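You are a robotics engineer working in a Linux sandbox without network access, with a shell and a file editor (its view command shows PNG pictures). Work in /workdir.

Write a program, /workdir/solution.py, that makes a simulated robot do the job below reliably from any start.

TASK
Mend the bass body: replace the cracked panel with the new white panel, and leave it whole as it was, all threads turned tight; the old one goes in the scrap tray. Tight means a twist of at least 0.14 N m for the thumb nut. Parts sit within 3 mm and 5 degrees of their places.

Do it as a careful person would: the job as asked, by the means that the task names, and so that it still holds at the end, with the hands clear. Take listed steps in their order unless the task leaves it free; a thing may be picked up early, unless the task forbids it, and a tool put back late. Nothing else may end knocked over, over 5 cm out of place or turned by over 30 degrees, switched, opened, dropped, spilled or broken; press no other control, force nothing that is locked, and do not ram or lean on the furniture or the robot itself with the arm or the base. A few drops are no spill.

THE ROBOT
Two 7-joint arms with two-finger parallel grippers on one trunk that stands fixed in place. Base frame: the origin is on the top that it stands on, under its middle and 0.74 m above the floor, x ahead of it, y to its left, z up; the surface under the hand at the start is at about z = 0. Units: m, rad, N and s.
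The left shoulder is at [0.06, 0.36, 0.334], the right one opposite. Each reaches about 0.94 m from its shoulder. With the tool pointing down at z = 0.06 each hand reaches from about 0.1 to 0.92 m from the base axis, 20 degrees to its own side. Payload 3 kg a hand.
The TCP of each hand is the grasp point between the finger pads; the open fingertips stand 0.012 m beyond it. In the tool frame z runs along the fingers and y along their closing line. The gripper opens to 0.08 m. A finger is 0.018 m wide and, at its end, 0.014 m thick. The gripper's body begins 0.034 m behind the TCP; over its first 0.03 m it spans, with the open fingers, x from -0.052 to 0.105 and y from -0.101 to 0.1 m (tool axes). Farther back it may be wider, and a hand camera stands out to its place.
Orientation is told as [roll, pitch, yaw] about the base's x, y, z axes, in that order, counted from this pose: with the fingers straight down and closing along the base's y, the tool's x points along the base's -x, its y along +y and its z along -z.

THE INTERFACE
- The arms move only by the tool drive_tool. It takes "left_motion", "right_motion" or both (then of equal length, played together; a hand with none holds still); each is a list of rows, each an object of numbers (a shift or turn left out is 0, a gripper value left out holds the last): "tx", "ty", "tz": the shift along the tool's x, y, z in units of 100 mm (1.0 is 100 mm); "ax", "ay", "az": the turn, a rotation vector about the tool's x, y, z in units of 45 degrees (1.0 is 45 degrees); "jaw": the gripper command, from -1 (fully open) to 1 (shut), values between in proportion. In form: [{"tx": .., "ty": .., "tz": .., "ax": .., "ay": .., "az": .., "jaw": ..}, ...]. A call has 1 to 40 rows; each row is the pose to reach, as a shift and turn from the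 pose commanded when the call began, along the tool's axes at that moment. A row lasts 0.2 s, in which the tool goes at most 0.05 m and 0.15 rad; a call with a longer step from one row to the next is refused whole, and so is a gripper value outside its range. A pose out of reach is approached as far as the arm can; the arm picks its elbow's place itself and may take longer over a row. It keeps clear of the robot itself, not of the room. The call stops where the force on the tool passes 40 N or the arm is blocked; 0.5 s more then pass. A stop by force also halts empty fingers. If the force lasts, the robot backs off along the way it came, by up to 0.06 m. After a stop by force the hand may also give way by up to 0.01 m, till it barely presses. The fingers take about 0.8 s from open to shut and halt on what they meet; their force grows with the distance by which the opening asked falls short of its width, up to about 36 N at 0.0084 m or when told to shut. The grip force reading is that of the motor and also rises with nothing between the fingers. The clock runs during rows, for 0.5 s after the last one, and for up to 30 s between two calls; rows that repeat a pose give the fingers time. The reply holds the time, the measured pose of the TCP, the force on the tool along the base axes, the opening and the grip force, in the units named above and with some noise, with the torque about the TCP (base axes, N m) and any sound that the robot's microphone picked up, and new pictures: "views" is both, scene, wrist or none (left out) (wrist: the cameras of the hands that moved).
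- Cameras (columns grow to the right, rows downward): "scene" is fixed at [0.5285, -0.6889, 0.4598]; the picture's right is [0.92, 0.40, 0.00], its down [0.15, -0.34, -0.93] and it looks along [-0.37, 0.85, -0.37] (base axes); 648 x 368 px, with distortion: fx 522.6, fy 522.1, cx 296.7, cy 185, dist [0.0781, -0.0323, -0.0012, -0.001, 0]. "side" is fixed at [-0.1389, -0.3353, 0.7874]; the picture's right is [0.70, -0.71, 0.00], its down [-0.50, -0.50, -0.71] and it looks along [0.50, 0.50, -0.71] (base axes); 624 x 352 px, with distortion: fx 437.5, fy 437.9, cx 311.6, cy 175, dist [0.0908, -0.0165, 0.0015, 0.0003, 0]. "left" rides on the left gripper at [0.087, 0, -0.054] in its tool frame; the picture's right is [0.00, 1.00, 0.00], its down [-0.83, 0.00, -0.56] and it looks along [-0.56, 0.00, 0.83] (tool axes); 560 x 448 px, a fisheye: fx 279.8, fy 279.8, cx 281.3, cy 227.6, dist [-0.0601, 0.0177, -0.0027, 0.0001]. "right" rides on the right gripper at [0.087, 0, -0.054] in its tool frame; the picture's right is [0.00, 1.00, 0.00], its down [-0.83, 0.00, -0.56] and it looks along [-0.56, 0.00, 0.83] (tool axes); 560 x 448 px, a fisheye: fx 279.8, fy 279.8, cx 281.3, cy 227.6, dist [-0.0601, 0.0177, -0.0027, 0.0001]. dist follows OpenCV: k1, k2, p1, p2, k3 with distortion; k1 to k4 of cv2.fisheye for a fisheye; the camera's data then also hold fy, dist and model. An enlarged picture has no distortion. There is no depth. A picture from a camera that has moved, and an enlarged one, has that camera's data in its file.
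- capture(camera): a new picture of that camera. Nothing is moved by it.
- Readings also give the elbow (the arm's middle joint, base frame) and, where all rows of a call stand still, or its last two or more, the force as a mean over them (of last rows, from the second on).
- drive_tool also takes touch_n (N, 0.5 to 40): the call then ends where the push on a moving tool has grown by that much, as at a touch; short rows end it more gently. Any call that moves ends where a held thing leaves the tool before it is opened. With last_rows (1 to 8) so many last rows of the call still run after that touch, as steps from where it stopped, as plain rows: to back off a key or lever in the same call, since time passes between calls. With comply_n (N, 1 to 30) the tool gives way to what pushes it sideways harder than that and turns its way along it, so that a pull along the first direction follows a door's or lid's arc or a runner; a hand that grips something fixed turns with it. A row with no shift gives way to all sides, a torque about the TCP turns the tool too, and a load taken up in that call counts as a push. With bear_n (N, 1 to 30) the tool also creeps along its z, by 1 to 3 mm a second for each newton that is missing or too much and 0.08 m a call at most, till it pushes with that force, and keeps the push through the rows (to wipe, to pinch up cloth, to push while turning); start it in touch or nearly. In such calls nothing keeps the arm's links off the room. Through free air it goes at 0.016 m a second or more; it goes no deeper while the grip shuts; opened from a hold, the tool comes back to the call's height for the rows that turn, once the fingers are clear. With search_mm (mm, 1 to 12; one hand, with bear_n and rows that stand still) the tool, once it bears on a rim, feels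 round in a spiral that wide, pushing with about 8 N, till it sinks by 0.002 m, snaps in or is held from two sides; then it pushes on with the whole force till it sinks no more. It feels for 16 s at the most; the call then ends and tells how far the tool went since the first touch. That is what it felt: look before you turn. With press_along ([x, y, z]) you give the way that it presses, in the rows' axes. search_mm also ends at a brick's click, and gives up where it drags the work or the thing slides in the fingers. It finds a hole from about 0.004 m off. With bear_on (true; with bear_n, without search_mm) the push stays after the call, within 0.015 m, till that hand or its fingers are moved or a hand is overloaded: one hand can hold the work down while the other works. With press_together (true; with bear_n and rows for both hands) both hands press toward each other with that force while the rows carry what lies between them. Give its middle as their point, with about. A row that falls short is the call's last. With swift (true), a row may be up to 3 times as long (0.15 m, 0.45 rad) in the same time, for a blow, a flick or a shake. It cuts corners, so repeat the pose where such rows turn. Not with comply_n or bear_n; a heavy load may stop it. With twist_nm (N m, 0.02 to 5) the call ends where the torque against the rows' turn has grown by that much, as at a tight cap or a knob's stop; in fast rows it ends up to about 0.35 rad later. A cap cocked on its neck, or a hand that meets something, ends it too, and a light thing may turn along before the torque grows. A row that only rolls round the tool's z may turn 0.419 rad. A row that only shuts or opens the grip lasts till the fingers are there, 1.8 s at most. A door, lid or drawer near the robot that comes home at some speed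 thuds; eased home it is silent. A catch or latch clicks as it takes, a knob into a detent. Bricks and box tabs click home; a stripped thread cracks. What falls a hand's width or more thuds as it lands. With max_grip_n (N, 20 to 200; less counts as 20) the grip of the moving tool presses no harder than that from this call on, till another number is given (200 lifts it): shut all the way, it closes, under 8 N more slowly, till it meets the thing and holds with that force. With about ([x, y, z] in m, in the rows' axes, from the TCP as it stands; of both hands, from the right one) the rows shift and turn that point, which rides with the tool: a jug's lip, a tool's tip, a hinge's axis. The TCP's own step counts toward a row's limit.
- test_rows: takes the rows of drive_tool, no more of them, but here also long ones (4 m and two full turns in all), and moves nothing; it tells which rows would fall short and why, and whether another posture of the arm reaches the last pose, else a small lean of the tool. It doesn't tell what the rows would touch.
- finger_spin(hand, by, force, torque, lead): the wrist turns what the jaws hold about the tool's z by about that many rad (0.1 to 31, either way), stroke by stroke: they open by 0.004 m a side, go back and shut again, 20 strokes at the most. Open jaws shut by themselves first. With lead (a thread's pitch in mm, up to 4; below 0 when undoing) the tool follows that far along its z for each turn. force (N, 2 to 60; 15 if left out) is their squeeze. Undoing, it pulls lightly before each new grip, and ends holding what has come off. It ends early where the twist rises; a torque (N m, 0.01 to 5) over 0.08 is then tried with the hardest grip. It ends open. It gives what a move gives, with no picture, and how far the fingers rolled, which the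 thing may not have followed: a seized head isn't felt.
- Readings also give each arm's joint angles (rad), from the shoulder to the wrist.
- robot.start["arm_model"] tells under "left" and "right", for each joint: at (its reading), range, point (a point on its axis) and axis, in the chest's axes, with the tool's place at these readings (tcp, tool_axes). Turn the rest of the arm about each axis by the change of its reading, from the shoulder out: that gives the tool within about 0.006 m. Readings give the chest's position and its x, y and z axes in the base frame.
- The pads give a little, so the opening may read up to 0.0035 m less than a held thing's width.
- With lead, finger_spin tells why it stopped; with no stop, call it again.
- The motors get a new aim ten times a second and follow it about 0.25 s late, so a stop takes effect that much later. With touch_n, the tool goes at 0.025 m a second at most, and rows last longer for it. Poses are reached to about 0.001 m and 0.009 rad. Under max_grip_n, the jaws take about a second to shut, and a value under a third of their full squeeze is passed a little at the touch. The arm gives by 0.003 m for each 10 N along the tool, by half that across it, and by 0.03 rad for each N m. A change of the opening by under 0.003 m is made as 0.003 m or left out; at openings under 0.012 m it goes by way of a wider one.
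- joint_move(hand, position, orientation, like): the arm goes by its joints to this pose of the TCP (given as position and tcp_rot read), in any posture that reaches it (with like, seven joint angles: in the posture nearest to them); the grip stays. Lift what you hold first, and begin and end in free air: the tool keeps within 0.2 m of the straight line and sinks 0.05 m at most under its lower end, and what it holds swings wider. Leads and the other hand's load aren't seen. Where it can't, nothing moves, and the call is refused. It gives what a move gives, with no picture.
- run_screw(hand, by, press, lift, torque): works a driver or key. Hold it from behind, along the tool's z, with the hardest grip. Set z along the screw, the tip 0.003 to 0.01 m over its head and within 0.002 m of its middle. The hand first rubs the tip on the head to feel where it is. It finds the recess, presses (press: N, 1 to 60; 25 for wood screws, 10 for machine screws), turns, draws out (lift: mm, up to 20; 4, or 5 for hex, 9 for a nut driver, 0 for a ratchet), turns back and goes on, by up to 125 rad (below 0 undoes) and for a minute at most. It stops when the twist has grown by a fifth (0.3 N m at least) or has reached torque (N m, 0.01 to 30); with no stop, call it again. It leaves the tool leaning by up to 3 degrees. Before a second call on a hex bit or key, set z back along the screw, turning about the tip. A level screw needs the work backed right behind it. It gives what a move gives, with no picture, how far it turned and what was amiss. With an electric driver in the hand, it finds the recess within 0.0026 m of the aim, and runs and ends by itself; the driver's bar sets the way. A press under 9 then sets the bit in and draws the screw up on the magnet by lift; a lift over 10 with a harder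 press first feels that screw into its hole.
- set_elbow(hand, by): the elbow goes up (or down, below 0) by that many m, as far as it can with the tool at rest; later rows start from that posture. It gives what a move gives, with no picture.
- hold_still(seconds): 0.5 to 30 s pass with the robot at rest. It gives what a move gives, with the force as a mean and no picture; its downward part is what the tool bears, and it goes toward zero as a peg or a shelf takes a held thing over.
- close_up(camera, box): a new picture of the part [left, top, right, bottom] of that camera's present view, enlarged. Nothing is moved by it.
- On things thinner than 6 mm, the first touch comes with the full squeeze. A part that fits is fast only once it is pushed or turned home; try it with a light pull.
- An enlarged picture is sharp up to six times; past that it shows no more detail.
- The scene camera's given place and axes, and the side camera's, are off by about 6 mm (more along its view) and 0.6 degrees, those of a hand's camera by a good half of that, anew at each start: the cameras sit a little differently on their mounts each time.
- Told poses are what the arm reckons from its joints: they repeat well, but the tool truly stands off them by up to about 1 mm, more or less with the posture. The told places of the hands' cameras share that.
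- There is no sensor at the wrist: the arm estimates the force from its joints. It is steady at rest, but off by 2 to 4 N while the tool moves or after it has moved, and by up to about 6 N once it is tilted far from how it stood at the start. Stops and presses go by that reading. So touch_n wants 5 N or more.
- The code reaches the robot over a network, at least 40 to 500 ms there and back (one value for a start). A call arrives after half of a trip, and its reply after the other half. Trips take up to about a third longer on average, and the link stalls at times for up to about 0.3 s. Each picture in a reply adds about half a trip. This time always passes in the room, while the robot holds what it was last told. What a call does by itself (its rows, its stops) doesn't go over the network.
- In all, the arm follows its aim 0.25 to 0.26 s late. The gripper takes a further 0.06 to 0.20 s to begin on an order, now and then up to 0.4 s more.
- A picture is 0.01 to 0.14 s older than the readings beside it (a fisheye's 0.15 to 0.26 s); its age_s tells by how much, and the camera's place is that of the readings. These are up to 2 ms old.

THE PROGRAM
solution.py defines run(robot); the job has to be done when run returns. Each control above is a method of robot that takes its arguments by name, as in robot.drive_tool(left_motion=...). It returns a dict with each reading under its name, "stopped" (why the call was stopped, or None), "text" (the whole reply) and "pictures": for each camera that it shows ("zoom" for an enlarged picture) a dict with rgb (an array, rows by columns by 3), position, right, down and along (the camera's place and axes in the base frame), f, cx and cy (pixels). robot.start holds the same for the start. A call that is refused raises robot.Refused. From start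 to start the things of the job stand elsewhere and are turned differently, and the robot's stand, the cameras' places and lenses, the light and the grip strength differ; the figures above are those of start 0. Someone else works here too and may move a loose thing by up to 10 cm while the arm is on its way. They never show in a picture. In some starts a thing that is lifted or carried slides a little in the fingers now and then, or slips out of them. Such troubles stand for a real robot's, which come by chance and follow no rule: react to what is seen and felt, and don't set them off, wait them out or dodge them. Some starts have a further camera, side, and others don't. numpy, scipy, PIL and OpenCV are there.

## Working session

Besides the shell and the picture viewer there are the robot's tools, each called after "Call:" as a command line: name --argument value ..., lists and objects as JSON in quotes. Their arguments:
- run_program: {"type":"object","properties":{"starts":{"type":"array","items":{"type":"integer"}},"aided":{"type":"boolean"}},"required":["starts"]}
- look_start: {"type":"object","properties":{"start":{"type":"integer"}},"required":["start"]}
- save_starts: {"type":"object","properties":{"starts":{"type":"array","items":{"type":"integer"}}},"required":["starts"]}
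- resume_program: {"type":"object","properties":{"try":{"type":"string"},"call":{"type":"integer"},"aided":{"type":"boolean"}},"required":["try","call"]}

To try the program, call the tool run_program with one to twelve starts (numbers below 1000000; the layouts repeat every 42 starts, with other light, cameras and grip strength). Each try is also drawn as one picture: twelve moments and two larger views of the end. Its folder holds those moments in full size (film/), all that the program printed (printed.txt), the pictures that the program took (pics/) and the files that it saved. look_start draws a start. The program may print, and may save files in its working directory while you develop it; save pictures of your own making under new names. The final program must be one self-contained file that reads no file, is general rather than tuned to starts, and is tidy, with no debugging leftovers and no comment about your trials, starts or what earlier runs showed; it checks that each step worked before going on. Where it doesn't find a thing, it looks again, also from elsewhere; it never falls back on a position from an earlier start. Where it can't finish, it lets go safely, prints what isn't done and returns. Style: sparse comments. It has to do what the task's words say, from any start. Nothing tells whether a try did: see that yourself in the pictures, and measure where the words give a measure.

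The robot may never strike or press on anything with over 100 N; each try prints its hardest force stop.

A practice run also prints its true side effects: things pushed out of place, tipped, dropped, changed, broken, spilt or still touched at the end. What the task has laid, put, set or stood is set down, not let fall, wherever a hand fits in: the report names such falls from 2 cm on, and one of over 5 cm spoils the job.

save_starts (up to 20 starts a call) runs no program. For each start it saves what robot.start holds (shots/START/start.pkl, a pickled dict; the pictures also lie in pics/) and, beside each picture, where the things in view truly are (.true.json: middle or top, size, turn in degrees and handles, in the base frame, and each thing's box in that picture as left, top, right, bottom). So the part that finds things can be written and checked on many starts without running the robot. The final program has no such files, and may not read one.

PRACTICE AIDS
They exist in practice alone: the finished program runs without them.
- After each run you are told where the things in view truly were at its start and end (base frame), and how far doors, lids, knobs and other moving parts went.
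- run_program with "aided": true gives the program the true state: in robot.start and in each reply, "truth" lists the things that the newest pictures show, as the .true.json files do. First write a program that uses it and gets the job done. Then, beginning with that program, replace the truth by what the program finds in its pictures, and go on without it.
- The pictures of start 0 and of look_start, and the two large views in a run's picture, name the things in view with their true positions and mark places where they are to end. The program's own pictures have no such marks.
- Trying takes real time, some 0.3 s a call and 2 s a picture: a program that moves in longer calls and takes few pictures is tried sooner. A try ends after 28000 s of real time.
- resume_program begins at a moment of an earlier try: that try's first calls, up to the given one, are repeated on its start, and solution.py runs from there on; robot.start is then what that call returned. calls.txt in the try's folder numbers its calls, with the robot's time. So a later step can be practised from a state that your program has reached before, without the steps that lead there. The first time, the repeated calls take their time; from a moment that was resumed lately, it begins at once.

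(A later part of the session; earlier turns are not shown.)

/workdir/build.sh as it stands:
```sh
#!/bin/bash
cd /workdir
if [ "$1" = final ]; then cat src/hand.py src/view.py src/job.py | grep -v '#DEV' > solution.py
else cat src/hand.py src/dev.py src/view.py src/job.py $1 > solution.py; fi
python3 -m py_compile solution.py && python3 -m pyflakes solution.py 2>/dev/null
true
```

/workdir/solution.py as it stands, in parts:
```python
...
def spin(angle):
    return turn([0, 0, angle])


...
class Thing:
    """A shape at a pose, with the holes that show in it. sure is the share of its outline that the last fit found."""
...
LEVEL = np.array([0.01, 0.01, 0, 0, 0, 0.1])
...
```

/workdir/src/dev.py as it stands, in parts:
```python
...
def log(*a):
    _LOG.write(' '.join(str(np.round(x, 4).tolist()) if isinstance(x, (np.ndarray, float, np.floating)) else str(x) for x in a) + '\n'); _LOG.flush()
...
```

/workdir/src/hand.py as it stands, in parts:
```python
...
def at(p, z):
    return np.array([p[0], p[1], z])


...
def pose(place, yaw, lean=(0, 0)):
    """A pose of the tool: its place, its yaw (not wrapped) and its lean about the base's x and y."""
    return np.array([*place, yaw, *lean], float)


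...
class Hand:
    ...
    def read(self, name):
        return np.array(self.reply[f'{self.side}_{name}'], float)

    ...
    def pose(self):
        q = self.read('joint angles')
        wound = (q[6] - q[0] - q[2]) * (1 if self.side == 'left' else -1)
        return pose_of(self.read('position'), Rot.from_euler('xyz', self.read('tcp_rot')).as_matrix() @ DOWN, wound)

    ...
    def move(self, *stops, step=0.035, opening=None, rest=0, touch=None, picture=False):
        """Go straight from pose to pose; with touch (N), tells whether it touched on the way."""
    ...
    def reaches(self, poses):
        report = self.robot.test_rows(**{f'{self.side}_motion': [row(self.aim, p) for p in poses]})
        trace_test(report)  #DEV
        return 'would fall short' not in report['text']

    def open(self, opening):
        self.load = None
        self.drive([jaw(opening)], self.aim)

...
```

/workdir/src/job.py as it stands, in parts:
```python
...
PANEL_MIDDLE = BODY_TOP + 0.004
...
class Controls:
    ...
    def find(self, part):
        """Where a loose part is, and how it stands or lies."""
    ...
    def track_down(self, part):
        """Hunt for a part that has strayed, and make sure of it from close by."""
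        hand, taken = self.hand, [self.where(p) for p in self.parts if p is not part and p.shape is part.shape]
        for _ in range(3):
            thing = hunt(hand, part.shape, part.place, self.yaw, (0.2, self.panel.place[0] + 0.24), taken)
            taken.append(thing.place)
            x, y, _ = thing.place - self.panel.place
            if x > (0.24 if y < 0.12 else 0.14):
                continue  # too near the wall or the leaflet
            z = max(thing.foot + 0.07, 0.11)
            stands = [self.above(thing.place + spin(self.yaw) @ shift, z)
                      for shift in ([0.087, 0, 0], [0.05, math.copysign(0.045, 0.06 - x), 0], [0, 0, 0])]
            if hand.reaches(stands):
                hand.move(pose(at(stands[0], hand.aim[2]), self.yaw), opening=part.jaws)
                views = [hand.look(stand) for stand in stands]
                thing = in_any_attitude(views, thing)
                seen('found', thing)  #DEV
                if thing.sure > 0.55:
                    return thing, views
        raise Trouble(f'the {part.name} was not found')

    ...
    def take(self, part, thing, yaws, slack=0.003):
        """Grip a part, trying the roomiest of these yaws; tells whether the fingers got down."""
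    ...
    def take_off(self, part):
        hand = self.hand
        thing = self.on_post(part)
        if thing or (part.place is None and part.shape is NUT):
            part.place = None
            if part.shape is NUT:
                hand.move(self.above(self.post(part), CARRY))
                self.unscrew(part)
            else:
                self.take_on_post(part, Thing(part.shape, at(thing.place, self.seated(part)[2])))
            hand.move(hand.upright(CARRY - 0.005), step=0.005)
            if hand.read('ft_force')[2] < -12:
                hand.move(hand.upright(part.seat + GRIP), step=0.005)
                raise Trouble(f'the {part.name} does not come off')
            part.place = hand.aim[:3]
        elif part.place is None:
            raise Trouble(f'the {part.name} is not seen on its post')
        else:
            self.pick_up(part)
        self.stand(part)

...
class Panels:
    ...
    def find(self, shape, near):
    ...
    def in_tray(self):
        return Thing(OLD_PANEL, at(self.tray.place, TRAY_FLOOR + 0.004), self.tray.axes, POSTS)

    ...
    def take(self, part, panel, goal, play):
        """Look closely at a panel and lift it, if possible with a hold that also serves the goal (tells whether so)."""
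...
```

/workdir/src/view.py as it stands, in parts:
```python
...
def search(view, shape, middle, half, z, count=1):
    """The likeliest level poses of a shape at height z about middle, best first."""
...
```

```bash
cd /workdir && sed -n 730,850p runs/034_start77/log.txt | cut -c1-230; ls runs/034_start77/pics | tail -40
```

```text
SEE standing switch tip [0.4769, -0.0795, 0.0533] yaw 0.0 tilt 0 sure 0.96 sw 0.29 err [-0.1, -0.5, -0.7] true yaw -90.0 tilt 0
  #583 t1294.2 l [0.4777, -0.0797, 0.0976] [-1.573, 0.0, 0.0] F [0.3, 0.4, -0.1] Mz 0.04 op 0.0255 0.0   
  #584 t1295.5 l [0.4774, -0.0795, 0.0976] [-1.574, 0.0, 0.0] F [0.3, 0.5, -0.3] Mz 0.0 op 0.0255 0.0   
  #585 t1297.8 l [0.4764, -0.08, 0.0577] [-1.574, 0.0, 0.0] F [0.6, 0.1, -1.3] Mz 0.06 op 0.0255 0.2 10   
  #586 t1298.9 l [0.4771, -0.0796, 0.0578] [-1.583, 0.0, 0.0] F [0.1, 0.0, -1.5] Mz -0.04 op 0.0127 40.8   
  #587 t1300.5 l [0.4772, -0.0794, 0.097] [-1.583, 0.0, 0.0] F [-0.3, 0.7, -2.0] Mz -0.1 op 0.0127 41.4   HELD switch tip [0, 0, 4] y-90 t0
  #588 t1304.2 l [0.3049, -0.2358, 0.097] [-1.574, 0.0, 0.0] F [0.1, 0.9, -1.2] Mz -0.04 op 0.0127 40.5   HELD switch tip [1, 0, 3] y-89 t0
  #589 t1305.3 l [0.305, -0.2361, 0.094] [-1.574, 0.0, 0.0] F [-0.4, 0.5, -0.6] Mz 0.09 op 0.0127 40.7   HELD switch tip [1, 0, 4] y-89 t0
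SABOTAGE row 5 of 22
  #590 t1307.2 l [0.3051, -0.2359, 0.0824] [-1.574, 0.0, 0.0] F [-1.1, 0.7, -0.2] Mz 0.03 op 0.0127 41.4 22   HELD switch tip [0, 0, 3] y-89 t0
  #591 t1308.8 l [0.3051, -0.2359, 0.0822] [-1.574, 0.0, 0.0] F [-1.2, 0.7, -0.1] Mz 0.03 op 0.0187 0.0   
  #592 t1310.5 l [0.3051, -0.2359, 0.0822] [-1.574, 0.0, 0.0] F [-1.1, 0.7, -0.1] Mz 0.03 op 0.0187 0.1 1.0   
FELL [('switch ', [0.306, -0.251, 0.059], -175.0, 90), ('thumb n', [0.305, -0.187, 0.056], -1.0, 0)]
TROUBLE put_on a part slipped from the fingers
  #593 t1311.6 l [0.3051, -0.2359, 0.0821] [-1.574, 0.0, 0.0] F [-1.1, 0.6, -0.1] Mz 0.03 op 0.0257 0.0   
  #594 t1312.8 l [0.3051, -0.2357, 0.1199] [-1.574, 0.0, 0.0] F [-0.3, 0.5, -1.8] Mz -0.22 op 0.0257 0.0   
  #595 t1313.7 l [0.305, -0.2359, 0.1204] [-1.574, 0.0, 0.0] F [-0.5, 0.2, -1.6] Mz -0.09 op 0.0257 0.0   
  #596 t1315.2 l [0.3044, -0.2757, 0.12] [-1.574, 0.0, 0.0] F [-1.0, 0.5, -1.0] Mz -0.09 op 0.0257 0.0 wrist   
SEE watch white panel [0.3053, -0.1639, 0.048] yaw 89.8 tilt 0 sure 0.92 sw 0.29 err [0.3, -0.9, 0.0] true yaw -90.0 tilt 0
  #597 t1316.8 l [0.3049, -0.2245, 0.1201] [-1.574, 0.0, 0.0] F [-0.4, -0.7, -0.7] Mz -0.1 op 0.0257 0.0 wrist   
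SEE on post switch tip [0.3054, -0.2438, 0.071] yaw 0.0 tilt 0 sure 0.55 sw -0.3 err [-0.6, 7.2, 12.0] true yaw -175.0 tilt 90
  #598 test every row is in reach
  #599 t1318.3 l [0.3049, -0.2244, 0.1702] [-1.574, 0.0, 0.0] F [-0.5, -0.7, -0.7] Mz -0.06 op 0.0257 0.1   
  #600 t1319.9 l [0.2698, -0.2562, 0.1699] [-1.574, 0.0, 0.0] F [-0.2, 1.1, -0.3] Mz 0.07 op 0.0257 0.0 wrist   
  #601 t1321.7 l [0.34, -0.2561, 0.1702] [-1.574, 0.0, 0.0] F [-0.4, -0.3, -1.5] Mz -0.02 op 0.0257 0.1 wrist   
SEE cand switch tip [0.3053, -0.251, 0.0597] yaw -66.8 tilt 88 sure 0.92 sw -0.38 err [-0.7, -0.0, 0.7] true yaw -175.0 tilt 90
  #602 test every row is in reach
  #603 t1323.8 l [0.3053, -0.3379, 0.1707] [-1.582, 0.002, -0.0] F [-0.6, 0.7, -1.7] Mz 0.02 op 0.0257 0.0   
  #604 t1325.3 l [0.3044, -0.338, 0.1221] [-1.582, 0.0, 0.0] F [-0.1, 1.0, -1.1] Mz -0.02 op 0.0257 0.0 wrist   
  #605 t1327.0 l [0.3496, -0.3014, 0.1217] [-1.573, 0.0, 0.0] F [-0.3, -0.1, -2.2] Mz 0.02 op 0.0257 0.0 wrist   
  #606 t1328.6 l [0.3054, -0.2506, 0.1222] [-1.573, -0.002, 0.0] F [0.1, -0.6, -0.4] Mz -0.02 op 0.0257 0.1 wrist   
SEE found switch tip [0.3056, -0.2514, 0.0584] yaw -153.7 tilt 89 sure 0.71 sw 0.11 err [-0.4, -0.4, -0.6] true yaw -175.0 tilt 90
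  #607 t1330.3 l [0.3055, -0.2514, 0.0967] [-1.485, 0.0, 0.0] F [-0.3, 0.4, -1.0] Mz -0.1 op 0.0257 0.0   
  #608 t1331.5 l [0.3053, -0.2516, 0.0971] [-1.485, -0.002, -0.0] F [-0.1, 0.5, -0.9] Mz -0.05 op 0.0257 0.0   
  #609 t1333.9 l [0.3051, -0.2516, 0.0651] [-1.478, -0.002, -0.0] F [-0.7, -0.3, -0.2] Mz 0.01 op 0.0257 0.1 10   
  #610 t1335.0 l [0.3055, -0.2515, 0.0651] [-1.478, -0.002, -0.0] F [-0.5, -0.1, -0.2] Mz -0.01 op 0.013 41.3   
SABOTAGE row 11 of 37
  #611 t1338.1 l [0.4388, -0.2535, 0.1086] [-1.478, -0.002, -0.0] F [-0.2, 1.7, 0.0] Mz -0.08 op 0.013 40.9   HELD switch tip [0, 0, 7] y-175 t90
  #612 t1339.2 l [0.4389, -0.2535, 0.1085] [-1.478, -0.002, -0.0] F [-0.4, 1.7, -0.1] Mz -0.04 op 0.019 0.0   
  #613 t1341.0 l [0.4389, -0.2535, 0.1085] [-1.478, -0.002, -0.0] F [-0.4, 1.7, 0.0] Mz -0.04 op 0.019 0.1 1.0   
FELL [('switch ', [0.464, -0.281, 0.051], -73.0, 89)]
TROUBLE put_on a part slipped from the fingers
  #614 t1342.1 l [0.439, -0.2534, 0.1096] [-1.478, -0.002, -0.0] F [-0.3, 1.6, -0.3] Mz -0.08 op 0.026 0.2   
  #615 t1343.2 l [0.4388, -0.2538, 0.1287] [-1.478, 0.003, 0.0] F [0.2, 0.5, -0.8] Mz -0.2 op 0.026 0.0   
  #616 t1344.1 l [0.4387, -0.2539, 0.1287] [-1.578, 0.003, -0.0] F [0.1, 0.3, -1.9] Mz -0.08 op 0.026 0.1   
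  #617 t1346.0 l [0.3044, -0.2761, 0.1208] [-1.574, 0.004, -0.0] F [0.3, 1.0, -0.9] Mz -0.09 op 0.026 0.0 wrist   
SEE watch white panel [0.3056, -0.1639, 0.048] yaw 89.7 tilt 0 sure 1.0 sw 0.25 err [0.6, -0.9, 0.0] true yaw -90.0 tilt 0
  #618 t1347.7 l [0.3049, -0.2239, 0.1201] [-1.574, 0.004, -0.0] F [-0.3, 0.7, -1.6] Mz -0.05 op 0.026 0.0 wrist   
SEE on post switch tip [0.3052, -0.2359, 0.067] yaw 0.0 tilt 0 sure 0.0 sw 0.0 err [-158.8, 45.1, 16.0] true yaw -73.0 tilt 89
  #619 test every row is in reach
  #620 t1349.2 l [0.3051, -0.2242, 0.1701] [-1.576, -0.002, -0.002] F [-1.3, -0.9, -1.3] Mz -0.12 op 0.026 0.1   
  #621 t1351.2 l [0.4037, -0.2736, 0.1696] [-1.576, -0.0, -0.002] F [-0.8, 0.3, -0.4] Mz -0.2 op 0.026 0.1 wrist   
  #622 t1353.0 l [0.4736, -0.2735, 0.1697] [-1.578, 0.0, 0.0] F [-0.8, 0.5, -1.3] Mz -0.12 op 0.026 0.1 wrist   
SEE cand switch tip [0.4635, -0.2806, 0.0517] yaw -164.7 tilt 85 sure 0.99 sw -0.13 err [-0.5, 0.4, 0.7] true yaw -73.0 tilt 89
  #623 test left hand would fall short: row 1 (row 1: the arm is stretched; short by 0.035 m and 0.0 rad; another posture of the arm reaches the last pose)
  #624 test every row is in reach
  #625 t1355.1 l [0.4735, -0.2735, 0.1698] [-1.578, 0.0, 0.0] F [-0.8, 0.6, -1.3] Mz -0.12 op 0.026 0.2   
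  #626 t1356.6 l [0.4037, -0.2736, 0.1702] [-1.578, 0.0, 0.0] F [-1.1, -0.5, -1.4] Mz -0.08 op 0.026 0.1 wrist   
  #627 t1358.5 l [0.4741, -0.2733, 0.1702] [-1.578, 0.0, 0.0] F [-1.2, 1.1, -1.5] Mz -0.1 op 0.026 0.1 wrist   
  #628 test every row is in reach
  #629 t1360.5 l [0.4744, -0.2729, 0.3002] [-1.578, -0.001, 0.0] F [-0.3, 0.5, -1.5] Mz -0.01 op 0.026 0.1   
  #630 t1362.2 l [0.4037, -0.2736, 0.2998] [-1.578, 0.0, 0.0] F [-0.1, -0.4, -0.6] Mz 0.12 op 0.026 0.1 wrist   
  #631 t1364.0 l [0.4744, -0.2732, 0.2998] [-1.578, 0.0, 0.0] F [-0.6, 0.8, -1.3] Mz -0.06 op 0.026 0.0 wrist   
  #632 test every row is in reach
  #633 t1365.6 l [0.4742, -0.2732, 0.2999] [-1.578, 0.0, 0.0] F [-0.7, 0.8, -1.3] Mz -0.07 op 0.026 0.1   
  #634 t1367.7 l [0.4032, -0.1537, 0.2705] [-1.578, 0.0, 0.0] F [0.0, 0.1, -1.2] Mz -0.22 op 0.026 0.1 wrist   
  #635 t1369.5 l [0.4735, -0.1533, 0.2701] [-1.578, 0.0, 0.0] F [-1.5, -0.6, -1.3] Mz -0.12 op 0.026 0.0 wrist   
  #636 test left hand would fall short: row 2, 3 (row 2: the arm would meet the other arm; short by 0.102 m and 0.0 rad; no clear posture reaches the last pose fr
  #637 test every row is in reach
  #638 t1371.3 l [0.4734, -0.1533, 0.2702] [-1.578, 0.0, 0.0] F [-1.5, -0.6, -1.3] Mz -0.11 op 0.026 0.0   
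  #639 t1373.6 l [0.304, -0.2743, 0.2702] [-1.574, 0.0, 0.0] F [0.2, 0.8, -1.3] Mz -0.05 op 0.026 0.0 wrist   
  #640 t1375.2 l [0.3737, -0.2736, 0.27] [-1.574, 0.0, 0.002] F [-0.9, -0.4, -1.0] Mz -0.08 op 0.026 0.0 wrist   
  #641 test left hand would fall short: row 3 (row 3: the arm is stretched; short by 0.008 m and 0.0 rad; no clear posture reaches the last pose from here; it doe
  #642 test every row is in reach
  #643 t1377.2 l [0.3739, -0.2734, 0.3105] [-1.574, -0.002, 0.002] F [0.2, 1.0, -1.5] Mz -0.2 op 0.026 0.1   
  #644 t1379.7 l [0.4036, -0.0336, 0.3101] [-1.574, -0.002, 0.0] F [0.0, -1.1, -1.3] Mz -0.11 op 0.026 0.1 wrist   
  #645 t1381.6 l [0.4745, -0.0338, 0.3099] [-1.574, 0.0, 0.0] F [-1.9, 1.1, -1.2] Mz -0.14 op 0.026 0.1 wrist   
  #646 test left hand would fall short: row 2, 3 (row 2: the arm would meet the other arm; short by 0.227 m and 0.0 rad; no clear posture reaches the last pose fr
TROUBLE put_on the switch tip was not found
  #647 t1383.4 l [0.4744, -0.0338, 0.3099] [-1.574, 0.0, 0.0] F [-1.9, 1.2, -1.2] Mz -0.14 op 0.03 0.1   
  #648 t1384.6 l [0.474, -0.0335, 0.3299] [-1.574, 0.0, 0.0] F [-0.5, 0.0, -0.5] Mz 0.01 op 0.03 0.1   
  #649 t1385.5 l [0.474, -0.0336, 0.3297] [-1.574, 0.0, 0.0] F [-0.5, 0.0, -0.5] Mz 0.01 op 0.03 0.1   
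  #650 t1388.8 l [0.3042, -0.2751, 0.1196] [-1.574, 0.0, 0.0] F [-0.5, 1.3, -1.7] Mz -0.05 op 0.026 0.0 wrist   
SEE watch white panel [0.3056, -0.1638, 0.048] yaw 89.7 tilt 0 sure 1.0 sw 0.27 err [0.6, -0.8, 0.0] true yaw -90.0 tilt 0
  #651 t1390.5 l [0.3047, -0.2238, 0.1198] [-1.574, -0.002, 0.0] F [0.0, -0.2, -1.1] Mz 0.08 op 0.026 0.1 wrist   
SEE on post switch tip [0.3052, -0.2358, 0.067] yaw 0.0 tilt 0 sure 0.0 sw 0.0 err [-158.8, 45.2, 16.0] true yaw -73.0 tilt 89
  #652 test every row is in reach
  #653 t1392.0 l [0.3049, -0.2236, 0.1697] [-1.574, -0.002, 0.0] F [0.1, 0.5, -1.5] Mz -0.12 op 0.026 0.0   
  #654 t1393.9 l [0.4034, -0.2731, 0.1696] [-1.574, 0.0, 0.002] F [-0.7, 0.8, -0.3] Mz 0.02 op 0.026 0.0 wrist   
  #655 t1395.7 l [0.4738, -0.2742, 0.1704] [-1.574, 0.0, 0.002] F [-0.5, 1.0, -0.9] Mz -0.09 op 0.026 0.1 wrist   
SEE cand switch tip [0.4638, -0.2813, 0.0514] yaw -168.5 tilt 84 sure 0.99 sw -0.09 err [-0.2, -0.3, 0.4] true yaw -73.0 tilt 89
  #656 test left hand would fall short: row 1 (row 1: the arm is stretched; short by 0.036 m and 0.0 rad; another posture of the arm reaches the last pose)
  #657 test every row is in reach
  #658 t1397.7 l [0.4737, -0.2742, 0.1704] [-1.574, 0.0, 0.0] F [-0.4, 1.1, -0.8] Mz -0.1 op 0.026 0.1   
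  #659 t1399.2 l [0.4035, -0.2732, 0.1697] [-1.583, 0.0, 0.0] F [0.1, 0.4, -1.2] Mz -0.06 op 0.026 0.0 wrist   
  #660 t1401.1 l [0.4731, -0.2736, 0.1702] [-1.583, 0.0, 0.002] F [-0.2, 0.3, -1.8] Mz -0.08 op 0.026 0.1 wrist   
SEE cand switch tip [0.322, -0.1896, 0.054] yaw 0.0 tilt 0 sure 0.12 sw -0.0 err [-142.0, 91.4, 3.0] true yaw -73.0 tilt 89
  #661 test every row is in reach
  #662 t1403.5 l [0.473, -0.2742, 0.2995] [-1.583, -0.002, 0.002] F [-0.6, 0.4, -1.3] Mz 0.06 op 0.026 0.2   
  #663 t1405.0 l [0.4039, -0.2741, 0.3002] [-1.574, -0.002, 0.0] F [-0.2, 0.4, -0.6] Mz -0.09 op 0.026 0.1 wrist   
  #664 t1406.7 l [0.4736, -0.2732, 0.2997] [-1.576, 0.002, -0.004] F [0.5, -0.4, -0.7] Mz -0.07 op 0.026 0.1 wrist   
  #665 test every row is in reach
  #666 t1408.3 l [0.4735, -0.274, 0.3001] [-1.576, 0.002, -0.004] F [0.8, 0.1, -0.7] Mz -0.06 op 0.026 0.2   
  #667 t1410.4 l [0.4037, -0.1534, 0.2706] [-1.576, 0.002, -0.004] F [-0.1, 0.0, -0.8] Mz -0.1 op 0.026 0.0 wrist   
  #668 t1412.3 l [0.4742, -0.1537, 0.2696] [-1.578, 0.004, -0.0] F [-0.8, 0.3, -0.8] Mz 0.04 op 0.026 0.1 wrist   
  #669 test left hand would fall short: row 2, 3 (row 2: the arm would meet the other arm; short by 0.102 m and 0.0 rad; no clear posture reaches the last pose fr
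  #670 test every row is in reach
  #671 t1414.1 l [0.4742, -0.1538, 0.2696] [-1.576, 0.003, -0.0] F [-0.7, 0.3, -0.7] Mz 0.04 op 0.026 0.1   
  #672 t1416.4 l [0.3036, -0.2733, 0.2699] [-1.576, 0.002, -0.0] F [0.6, 0.7, -1.5] Mz -0.04 op 0.026 0.1 wrist   
  #673 t1418.2 l [0.3743, -0.2739, 0.2705] [-1.576, 0.002, 0.002] F [-0.9, 0.7, -0.1] Mz -0.12 op 0.026 0.1 wrist   
  #674 test left hand would fall short: row 3 (row 3: the arm is stretched; short by 0.008 m and 0.0 rad; no clear posture reaches the last pose from here; it doe
  #675 test every row is in reach
  #676 t1420.2 l [0.3746, -0.2738, 0.3105] [-1.576, 0.002, 0.002] F [0.8, -0.7, -2.9] Mz -0.16 op 0.026 0.1   
  #677 t1422.8 l [0.4035, -0.0332, 0.3094] [-1.576, 0.002, -0.0] F [0.0, -0.2, -1.4] Mz -0.06 op 0.026 0.1 wrist   
  #678 t1424.7 l [0.4737, -0.0334, 0.3098] [-1.576, 0.002, -0.0] F [-0.8, 0.5, -1.9] Mz -0.14 op 0.026 0.0 wrist   
  #679 test left hand would fall short: row 2, 3 (row 2: the arm would meet the other arm; short by 0.227 m and 0.0 rad; no clear posture reaches the last pose fr
TROUBLE put_on the switch tip was not found
  #680 t1426.3 l [0.4736, -0.0333, 0.3097] [-1.576, 0.002, -0.0] F [-0.9, 0.5, -1.9] Mz -0.14 op 0.03 0.2   
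  #681 t1427.4 l [0.4734, -0.0334, 0.3297] [-1.576, 0.002, -0.0] F [-1.1, 1.1, -1.2] Mz -0.02 op 0.03 0.0   
  #682 t1428.3 l [0.4734, -0.0335, 0.3295] [-1.576, 0.002, 0.002] F [-1.2, 1.1, -1.2] Mz -0.02 op 0.03 0.1   
  #683 t1431.7 l [0.3056, -0.2772, 0.1211] [-1.573, -0.004, 0.0] F [-0.6, 0.3, -1.7] Mz -0.07 op 0.026 0.1 wrist   
864_left.json
864_left.png
865_left.json
865_left.png
869_left.json
869_left.png
870_left.json
870_left.png
874_left.json
874_left.png
875_left.json
875_left.png
880_left.json
880_left.png
881_left.json
881_left.png
884_left.json
884_left.png
885_left.json
885_left.png
889_left.json
889_left.png
890_left.json
890_left.png
893_left.json
893_left.png
894_left.json
894_left.png
897_left.json
897_left.png
898_left.json
898_left.png
903_left.json
903_left.png
904_left.json
904_left.png
908_left.json
908_left.png
909_left.json
909_left.png
```

```bash
cd /workdir && python3 - <<'E'
p='src/job.py'; s=open(p).read()
old="""            if hand.reaches(stands):
                hand.move(pose(at(stands[0], hand.aim[2]), self.yaw), opening=part.jaws)"""
new="""            stands = [stand for stand in stands if hand.reaches([stand])]
            if stands:
                hand.move(pose(at(stands[0], hand.aim[2]), self.yaw), opening=part.jaws)"""
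assert old in s
s=s.replace(old,new)
open(p,'w').write(s)
E
cat dev/nuts.py; ls runs/034_start74; grep -n -A7 'rose to the torque' runs/034_start74/log.txt | cut -c1-250 | head -30
```

```text
import glob,re,sys
for f in sorted(sum([glob.glob(f'runs/{p}_start*/log.txt') for p in sys.argv[1:]],[])):
    L=open(f).read().splitlines(); out=[]
    for i,l in enumerate(L):
        if l.startswith('THREAD thumb'):
            y0=re.search(r'y(-?\d+) t',L[i-1])
            for j in range(i,min(i+60,len(L)-3)):
                if 'rose to the torque' in L[j]:
                    y1=re.search(r'y(-?\d+) t',L[j+2]); mz=[float(re.search(r'Mz (\S+)',L[j+k]).group(1)) for k in (2,3) if 'Mz' in L[j+k]]
                    ff=re.search(r'op \S+ (\S+)',L[j+1]).group(1)
                    if y0 and y1 and len(mz)==2: out.append(f"{y0.group(1)}>{y1.group(1)}({int(y0.group(1))-int(y1.group(1))},{mz[0]-mz[1]:.2f})")
                    break
    print(f[5:16],ff,*out)
calls.txt
film
film.png
log.txt
pics
printed.txt
solution.py
449:  #342 t711.9 l [0.3049, 0.0603, 0.0684] [-3.967, 0.001, 0.001] F [-1.3, 0.6, 0.1] Mz 0.0 op 0.0334 0.1 10 15 0.22 1.25 the twist at the wrist rose to the torque asked for  
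450-  #343 t713.7 l [0.3046, 0.0603, 0.0687] [-1.566, 0.0, 0.0] F [-0.1, 1.0, -1.6] Mz 0.06 op 0.0334 0.0   
451-  #344 t714.7 l [0.3051, 0.0604, 0.066] [-1.574, 0.0, 0.002] F [-0.7, 1.1, -1.3] Mz 0.06 op 0.0334 0.1   
452-  #345 t715.7 l [0.3047, 0.0604, 0.0659] [-1.572, 0.0, 0.002] F [-2.1, 1.0, -1.3] Mz 0.11 op 0.0208 33.3   
453-  #346 t718.9 l [0.3047, 0.0607, 0.066] [-2.473, 0.006, -0.0] F [-3.1, 2.2, -0.6] Mz 0.2 op 0.0211 34.1   HELD thumb nut [0, 0, 10] y92 t0
454-  #347 t720.0 l [0.3049, 0.0604, 0.066] [-2.475, 0.003, -0.0] F [-0.1, -0.1, -0.3] Mz 0.12 op 0.034 0.1   
455-  #348 t722.6 l [0.3048, 0.0608, 0.1196] [-1.567, 0.0, -0.003] F [0.5, 1.6, 0.0] Mz -0.06 op 0.034 0.1   
456-  #349 t724.0 l [0.3047, 0.0203, 0.12] [-1.578, -0.002, 0.002] F [-1.3, 1.1, -0.5] Mz 0.1 op 0.034 0.0 wrist   
--
497:  #385 t832.6 l [0.3042, 0.0136, 0.0682] [-3.079, -0.002, 0.002] F [-0.7, 1.0, 0.6] Mz 0.16 op 0.0334 0.0 10 15 0.22 1.25 the twist at the wrist rose to the torque asked for  
498-  #386 t834.0 l [0.3047, 0.0135, 0.0682] [-1.569, -0.007, 0.002] F [0.0, 1.4, -0.6] Mz 0.13 op 0.0334 0.1   
499-  #387 t835.0 l [0.305, 0.0124, 0.0664] [-1.576, 0.005, -0.0] F [-0.6, 0.1, -0.9] Mz 0.05 op 0.0334 0.0   
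500-  #388 t836.1 l [0.3046, 0.0124, 0.0664] [-1.578, 0.005, -0.0] F [-2.6, -0.4, -0.5] Mz 0.1 op 0.0207 34.3   
501-  #389 t839.3 l [0.3037, 0.0128, 0.0666] [-2.475, 0.004, 0.0] F [-5.2, 4.6, 6.0] Mz 0.19 op 0.0201 34.1   HELD thumb nut [1, 1, 11] y108 t0
502-  #390 t840.7 l [0.3036, 0.0128, 0.0665] [-2.477, 0.004, 0.0] F [0.6, 1.1, 1.1] Mz 0.08 op 0.034 0.2   
503-  #391 t843.1 l [0.3048, 0.0126, 0.1194] [-1.574, -0.001, 0.001] F [-0.7, 1.5, -0.2] Mz -0.14 op 0.034 0.1   
504-  #392 t844.5 l [0.3053, -0.0271, 0.1202] [-1.578, -0.002, 0.002] F [-2.1, 1.2, -1.6] Mz 0.05 op 0.034 0.1 wrist   
--
576:  #452 t995.1 l [0.3048, -0.0331, 0.0677] [-3.302, 0.003, -0.002] F [0.5, 1.4, -1.1] Mz 0.01 op 0.0331 0.1 10 15 0.22 1.25 the twist at the wrist rose to the torque asked for  
577-  #453 t996.8 l [0.305, -0.0331, 0.0677] [-1.573, 0.007, -0.002] F [-1.0, 1.9, 0.2] Mz 0.17 op 0.0331 0.1   
578-  #454 t997.8 l [0.3046, -0.0344, 0.0654] [-1.579, -0.005, 0.0] F [-0.7, 1.9, 0.2] Mz 0.03 op 0.0331 0.1   
579-  #455 t999.0 l [0.3041, -0.0343, 0.0656] [-1.579, -0.004, 0.0] F [-2.9, 1.5, 0.5] Mz 0.04 op 0.0207 34.3   
580-  #456 t1002.2 l [0.303, -0.0338, 0.0656] [-2.473, 0.002, 0.001] F [-4.0, 3.5, -0.7] Mz 0.3 op 0.021 34.1   HELD thumb nut [1, 0, 10] y22 t0
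581-  #457 t1003.6 l [0.303, -0.0338, 0.0656] [-2.473, 0.0, 0.0] F [-1.2, 0.7, -1.7] Mz 0.13 op 0.034 0.1   
582-  #458 t1006.0 l [0.3044, -0.0345, 0.1201] [-1.58, 0.0, 0.005] F [-0.6, 1.0, -2.2] Mz 0.25 op 0.034 0.0   
583-  #459 t1007.5 l [0.3043, -0.0744, 0.1198] [-1.585, 0.003, -0.003] F [-1.4, 1.3, -1.0] Mz 0.19 op 0.034 0.1 wrist   
```

```bash
cd /workdir && cat > dev/nuts.py <<'E'
import glob,re,sys
for f in sorted(sum([glob.glob(f'runs/{p}_start*/log.txt') for p in sys.argv[1:]],[])):
    L=open(f).read().splitlines(); out=[]
    for i,l in enumerate(L):
        if 'rose to the torque' in L[i] and i+5<len(L):
            y0=None
            for j in range(i,max(0,i-70),-1):
                if L[j].startswith('THREAD thumb'):
                    y0=re.search(r'y(-?\d+) t',L[j-1]); break
            y1=re.search(r'y(-?\d+) t',L[i+4]); mz=[float(re.search(r'Mz (\S+)',L[i+k]).group(1)) for k in (3,4,5) if 'Mz' in L[i+k]]
            ff=re.search(r'op \S+ (\S+)',L[i+3]).group(1)
            if y0 and y1 and len(mz)==3: out.append(f"{y0.group(1)}>{y1.group(1)}({int(y0.group(1))-int(y1.group(1))},{mz[1]-mz[2]:.2f})")
            else: out.append('?')
    print(f[5:16],ff,*out)
E
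python3 dev/nuts.py 032 033 034; sed -n 425,449p runs/034_start74/log.txt | cut -c1-220; sed -n 540,576p runs/034_start74/log.txt | cut -c1-220
```

```text
  #318 t623.1 l [0.3055, 0.0601, 0.0675] [-1.574, -0.002, 0.0] F [0.0, 0.8, 0.1] Mz -0.04 op 0.0313 0.1   
  #319 t625.9 l [0.3053, 0.0605, 0.0667] [0.312, 0.004, 0.003] F [-2.1, 2.4, -0.1] Mz 0.12 op 0.0206 34.4   
  #320 t628.5 l [0.3043, 0.0606, 0.066] [-3.695, -0.001, -0.002] F [-4.5, 3.2, -0.8] Mz 0.14 op 0.0206 33.8 0.3   
  #321 t633.0 l [0.3049, 0.0606, 0.0664] [0.321, 0.006, 0.005] F [-1.8, 2.8, 1.1] Mz 0.15 op 0.0211 34.1   
  #322 t635.6 l [0.3046, 0.0607, 0.0658] [-3.686, 0.002, -0.003] F [-1.2, 3.3, 0.4] Mz 0.05 op 0.0211 33.9 0.3   
  #323 t640.1 l [0.3056, 0.061, 0.067] [0.314, 0.003, -0.001] F [-1.1, 3.2, 0.0] Mz 0.19 op 0.0208 34.0   
  #324 t642.7 l [0.3038, 0.0609, 0.0661] [-3.691, 0.002, -0.003] F [-6.5, 2.9, 2.1] Mz 0.0 op 0.0207 34.1 0.3   
  #325 t647.0 l [0.3052, 0.0606, 0.0665] [0.319, 0.004, 0.001] F [-0.4, 4.3, 0.1] Mz 0.12 op 0.0206 34.1   
  #326 t649.7 l [0.3046, 0.0606, 0.066] [-3.688, 0.003, -0.002] F [-2.8, 4.6, -0.3] Mz -0.02 op 0.0204 33.7 0.3   
  #327 t654.4 l [0.3053, 0.0608, 0.0671] [0.32, 0.004, -0.001] F [-2.2, 3.2, 0.2] Mz 0.04 op 0.0211 34.1   
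  #328 t657.5 l [0.3041, 0.061, 0.0663] [-3.689, 0.001, 0.002] F [-5.2, 2.2, 1.3] Mz -0.08 op 0.021 33.9 0.3   
  #329 t662.1 l [0.305, 0.0605, 0.0668] [0.323, 0.003, -0.001] F [-1.6, 3.2, -0.7] Mz 0.13 op 0.0206 33.6   
  #330 t664.7 l [0.3045, 0.0607, 0.066] [-3.689, 0.002, -0.003] F [-4.3, 4.8, 1.5] Mz 0.15 op 0.0204 33.6 0.3   
  #331 t669.5 l [0.3047, 0.0606, 0.0671] [0.316, 0.005, -0.002] F [-2.4, 2.8, 0.0] Mz 0.1 op 0.0208 34.1   
  #332 t672.1 l [0.3046, 0.0608, 0.0661] [-3.692, 0.001, -0.003] F [-3.4, 5.4, 0.3] Mz 0.12 op 0.0208 33.7 0.3   
  #333 t677.2 l [0.3052, 0.0608, 0.0666] [0.323, 0.003, 0.001] F [-1.4, 3.5, -0.4] Mz 0.0 op 0.0208 34.1   
  #334 t679.8 l [0.3044, 0.0609, 0.0657] [-3.686, 0.001, -0.003] F [-5.2, 1.9, 0.4] Mz 0.02 op 0.0208 34.0 0.3   
  #335 t684.7 l [0.3052, 0.061, 0.0668] [0.319, 0.001, -0.002] F [-1.2, 3.0, 0.6] Mz 0.07 op 0.0203 34.1   
  #336 t687.3 l [0.3042, 0.0611, 0.066] [-3.691, 0.004, -0.003] F [-5.4, 4.2, 1.3] Mz 0.11 op 0.0203 34.0 0.3   
  #337 t688.8 l [0.3042, 0.0611, 0.066] [-3.695, 0.004, -0.003] F [0.3, 1.2, -0.5] Mz 0.19 op 0.0313 0.1   
  #338 t690.6 l [0.305, 0.0606, 0.0659] [-1.555, 0.0, -0.005] F [0.2, 0.4, 0.4] Mz 0.07 op 0.0313 0.1   
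  #339 t691.6 l [0.3058, 0.0596, 0.0679] [-1.571, -0.003, 0.002] F [0.4, 0.2, 0.2] Mz 0.01 op 0.0313 0.0   
  #340 t692.8 l [0.3058, 0.0596, 0.0679] [-1.571, -0.003, 0.002] F [0.4, 0.2, 0.3] Mz 0.01 op 0.0313 0.1   
  #341 t694.0 l [0.3053, 0.0606, 0.068] [-1.571, -0.003, 0.002] F [0.2, 0.1, 0.3] Mz 0.1 op 0.0313 0.0   
  #342 t711.9 l [0.3049, 0.0603, 0.0684] [-3.967, 0.001, 0.001] F [-1.3, 0.6, 0.1] Mz 0.0 op 0.0334 0.1 10 15 0.22 1.25 the twist at the wrist rose to the torque asked for  
  #418 t877.4 l [0.3453, 0.0319, 0.1155] [-1.578, -0.002, -0.002] F [0.5, -0.7, -0.6] Mz 0.17 op 0.034 0.0 wrist   
SEE found thumb nut [0.3455, 0.0307, 0.0492] yaw 0.0 tilt 0 sure 0.83 sw 0.45 err [-0.5, -0.3, 1.2] true yaw 144.0 tilt 0
  #419 t881.1 l [0.345, 0.0307, 0.0968] [-0.003, 0.0, 0.0] F [-1.2, 0.6, -0.4] Mz 0.24 op 0.034 0.1   
  #420 t882.1 l [0.345, 0.0306, 0.0968] [-0.007, 0.0, 0.0] F [-1.1, 0.7, -0.4] Mz 0.25 op 0.034 0.0   
  #421 t884.3 l [0.3457, 0.0306, 0.0581] [-0.007, 0.0, 0.0] F [-0.1, -0.2, 0.0] Mz 0.08 op 0.034 0.1 10   
  #422 t885.5 l [0.3456, 0.0306, 0.058] [-0.007, 0.0, 0.0] F [0.0, -0.3, 0.1] Mz 0.07 op 0.0203 33.6   
  #423 t889.3 l [0.3461, 0.0307, 0.0967] [-1.576, -0.002, -0.004] F [-0.3, 0.9, -1.5] Mz 0.14 op 0.0203 33.8   HELD thumb nut [0, 0, 10] y54 t0
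  #424 t890.7 l [0.3042, -0.0353, 0.0967] [-1.581, -0.0, -0.004] F [-0.9, 0.9, 0.6] Mz 0.08 op 0.0203 33.9   HELD thumb nut [0, 0, 10] y54 t0
  #425 t891.8 l [0.3049, -0.0346, 0.0938] [-1.581, -0.0, -0.002] F [-0.6, 0.4, 0.6] Mz 0.2 op 0.0203 33.8   HELD thumb nut [0, 0, 10] y54 t0
  #426 t894.6 l [0.3045, -0.0343, 0.0757] [-1.581, -0.0, -0.004] F [-1.2, 2.6, 0.8] Mz 0.11 op 0.0203 34.2 6 stopped in row 11 (left hand): the force on the tool changed by as much as was asked; the   HELD thumb nut [-1,
THREAD thumb nut 1 0.0757
  #427 t895.7 l [0.3047, -0.0342, 0.0759] [-1.581, -0.002, -0.004] F [-1.0, 2.6, 0.7] Mz 0.07 op 0.0313 0.1   
  #428 t896.9 l [0.305, -0.0345, 0.0663] [-1.581, -0.0, -0.004] F [-1.5, 1.6, 0.1] Mz 0.06 op 0.0313 0.1   
  #429 t899.7 l [0.3049, -0.0348, 0.0661] [0.188, -0.001, 0.004] F [-2.3, 1.1, 0.7] Mz 0.07 op 0.021 34.3   
  #430 t902.4 l [0.3038, -0.0338, 0.065] [-3.82, 0.004, 0.002] F [-5.1, 3.1, -0.3] Mz 0.25 op 0.0208 34.2 0.3   
  #431 t906.9 l [0.305, -0.034, 0.0667] [0.191, 0.001, 0.005] F [-0.8, 2.9, 0.3] Mz -0.06 op 0.0206 34.0   
  #432 t910.7 l [0.3035, -0.0337, 0.066] [-3.82, 0.003, 0.004] F [-5.6, 1.8, -0.1] Mz 0.07 op 0.0206 34.1 0.3   
  #433 t915.0 l [0.3049, -0.034, 0.0666] [0.189, 0.001, 0.004] F [-0.4, 2.3, 0.6] Mz 0.2 op 0.021 34.1   
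  #434 t917.6 l [0.3037, -0.0338, 0.0658] [-3.82, 0.003, 0.001] F [-4.7, 3.6, -0.1] Mz -0.08 op 0.021 34.2 0.3   
  #435 t922.2 l [0.305, -0.0342, 0.0666] [0.19, 0.003, 0.005] F [-1.3, 4.0, -0.5] Mz 0.11 op 0.0206 34.1   
  #436 t924.8 l [0.304, -0.034, 0.066] [-3.816, 0.003, 0.004] F [-4.8, 1.7, -0.4] Mz 0.07 op 0.0204 33.7 0.3   
  #437 t929.5 l [0.3045, -0.034, 0.0669] [0.191, 0.001, 0.007] F [-0.3, 2.7, 0.6] Mz 0.15 op 0.0208 34.2   
  #438 t932.2 l [0.3041, -0.034, 0.0664] [-3.822, 0.004, 0.002] F [-4.0, 3.7, -0.7] Mz 0.21 op 0.0208 34.1 0.3   
  #439 t936.7 l [0.305, -0.0338, 0.067] [0.192, 0.001, 0.007] F [-1.2, 3.6, 0.1] Mz 0.03 op 0.021 34.1   
  #440 t939.3 l [0.3035, -0.0337, 0.0661] [-3.817, 0.004, 0.003] F [-5.7, 6.1, 0.7] Mz 0.14 op 0.0208 34.1 0.3   
  #441 t943.8 l [0.3052, -0.034, 0.0662] [0.19, 0.005, 0.001] F [-0.3, 4.7, 0.3] Mz -0.05 op 0.0203 34.2   
  #442 t948.0 l [0.3035, -0.0336, 0.0655] [-3.815, 0.005, 0.005] F [-6.7, 4.0, -1.5] Mz 0.24 op 0.0203 34.0 0.3   
  #443 t952.7 l [0.3047, -0.034, 0.0672] [0.19, -0.002, 0.002] F [-1.7, 2.0, 0.1] Mz 0.29 op 0.021 33.9   
  #444 t955.4 l [0.3039, -0.0331, 0.0666] [-3.819, 0.005, 0.003] F [-2.4, 3.9, -0.3] Mz 0.0 op 0.021 33.8 0.3   
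  #445 t959.6 l [0.3053, -0.0335, 0.066] [0.192, 0.004, 0.006] F [0.7, 5.2, 0.7] Mz 0.02 op 0.0207 33.8   
  #446 t963.1 l [0.3037, -0.0329, 0.0655] [-3.819, 0.004, -0.001] F [-2.2, 7.7, 0.2] Mz 0.01 op 0.0206 33.6 0.3   
  #447 t964.7 l [0.3037, -0.0329, 0.0655] [-3.823, 0.002, -0.001] F [0.7, 1.2, -0.9] Mz 0.07 op 0.0315 0.1   
  #448 t966.5 l [0.3052, -0.0349, 0.0666] [-1.565, -0.0, 0.002] F [-0.2, 0.3, 0.0] Mz 0.11 op 0.0315 0.0   
  #449 t967.6 l [0.3053, -0.0354, 0.068] [-1.574, 0.002, -0.0] F [-0.1, 0.2, -0.5] Mz -0.16 op 0.0315 0.0   
  #450 t968.8 l [0.3051, -0.0354, 0.0679] [-1.574, 0.002, 0.002] F [-0.1, 0.2, -0.5] Mz -0.16 op 0.0315 0.0   
  #451 t970.0 l [0.3052, -0.0354, 0.0679] [-1.574, 0.002, -0.0] F [-0.1, 0.1, -0.4] Mz -0.16 op 0.0315 0.0   
  #452 t995.1 l [0.3048, -0.0331, 0.0677] [-3.302, 0.003, -0.002] F [0.5, 1.4, -1.1] Mz 0.01 op 0.0331 0.1 10 15 0.22 1.25 the twist at the wrist rose to the torque asked for  Traceback (most recent call last):
  File "/workdir/dev/nuts.py", line 14, in <module>
    print(f[5:16],ff,*out)
                  ^^
NameError: name 'ff' is not defined. Did you mean: 'f'?
```

```bash
cd /workdir && sed -i "s/out=\[\]/out=[]; ff=''/" dev/nuts.py && python3 dev/nuts.py 032 033 034
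```

```text
032_start58 
032_start59 0.1 ? ? ?
032_start60 0.0 ? ? ?
032_start61 0.1 ? ? ?
032_start62 0.1 ? ? ?
032_start63 0.1 ? ?
032_start64 0.0 ? ? ?
032_start65 0.1 ? ? ?
033_start66 42.7 125>105(20,-0.08) 125>105(20,-0.03) 125>103(22,-0.08)
033_start67 36.6 126>106(20,-0.05) 125>105(20,-0.07) 124>88(36,0.21)
033_start68 41.4 126>106(20,-0.07) 126>105(21,-0.07) 126>105(21,-0.11)
033_start69 39.9 126>107(19,-0.08) 118>96(22,0.09) 125>102(23,0.06)
033_start70 40.6 125>104(21,-0.04) ? 126>103(23,0.01)
033_start71 37.3 130>115(15,0.36) 126>106(20,-0.01) 126>105(21,-0.03)
033_start72 
033_start73 44.6 ?
034_start74 34.3 124>92(32,0.08) 127>108(19,0.11) 54>22(32,0.17)
034_start75 41.7 127>107(20,0.07) 125>103(22,-0.12) 126>104(22,-0.14)
034_start76 34.7 126>91(35,0.35) 123>103(20,0.01) ?
034_start77 40.5 126>106(20,0.01) 127>106(21,-0.03) 20>-1(21,0.05)
034_start78 33.0 ? 126>107(19,0.04) 127>108(19,0.03)
034_start79 42.9 28>9(19,0.28) 127>106(21,-0.14) ?
034_start80 40.6 129>110(19,0.10) 125>89(36,0.21) 126>105(21,-0.02)
034_start81 0.1 ? 127>107(20,-0.04) ?
```

```bash
cd /workdir && python3 - <<'E'
p='src/job.py'; s=open(p).read()
old="""        if part.place is None:
            self.take(part, self.posts, self.in_tray(), LEVEL)
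"""
new="""        if self.taken_at is None:
            if part.dropped:
                panel = self.find(part.shape, part.place)
                self.posts = Thing(part.shape, at(panel.place, PANEL_MIDDLE), spin(panel.yaw))
            self.take(part, self.posts, self.in_tray(), LEVEL)
"""
assert old in s
s=s.replace(old,new)
old="""            if part.place is None:
                self.posts = panel
"""
new="""            if self.taken_at is None:
                self.posts = panel
"""
assert old in s
s=s.replace(old,new)
open(p,'w').write(s)
E
./build.sh && tail -5 solution.py && grep -n "_SAB\[" solution.py | head
```

```text
            print(f'Stopped, as {trouble}. Not done:', '; '.join(words for words, *_ in steps if words) or 'raise the hand')
            return
        steps.pop(0)
        _SAB['n'] = 0  #DEV
    print('Done.')
223:    if not h.load or _SAB['n'] >= (2 if h.side == 'left' else 3):
225:    hits = np.flatnonzero(_SAB['rng'].random(len(rows)) < _SAB[h.side] * (0.3 if touch else 1))
228:    _SAB['n'] += 1
1171:        _SAB['n'] = 0  #DEV
```

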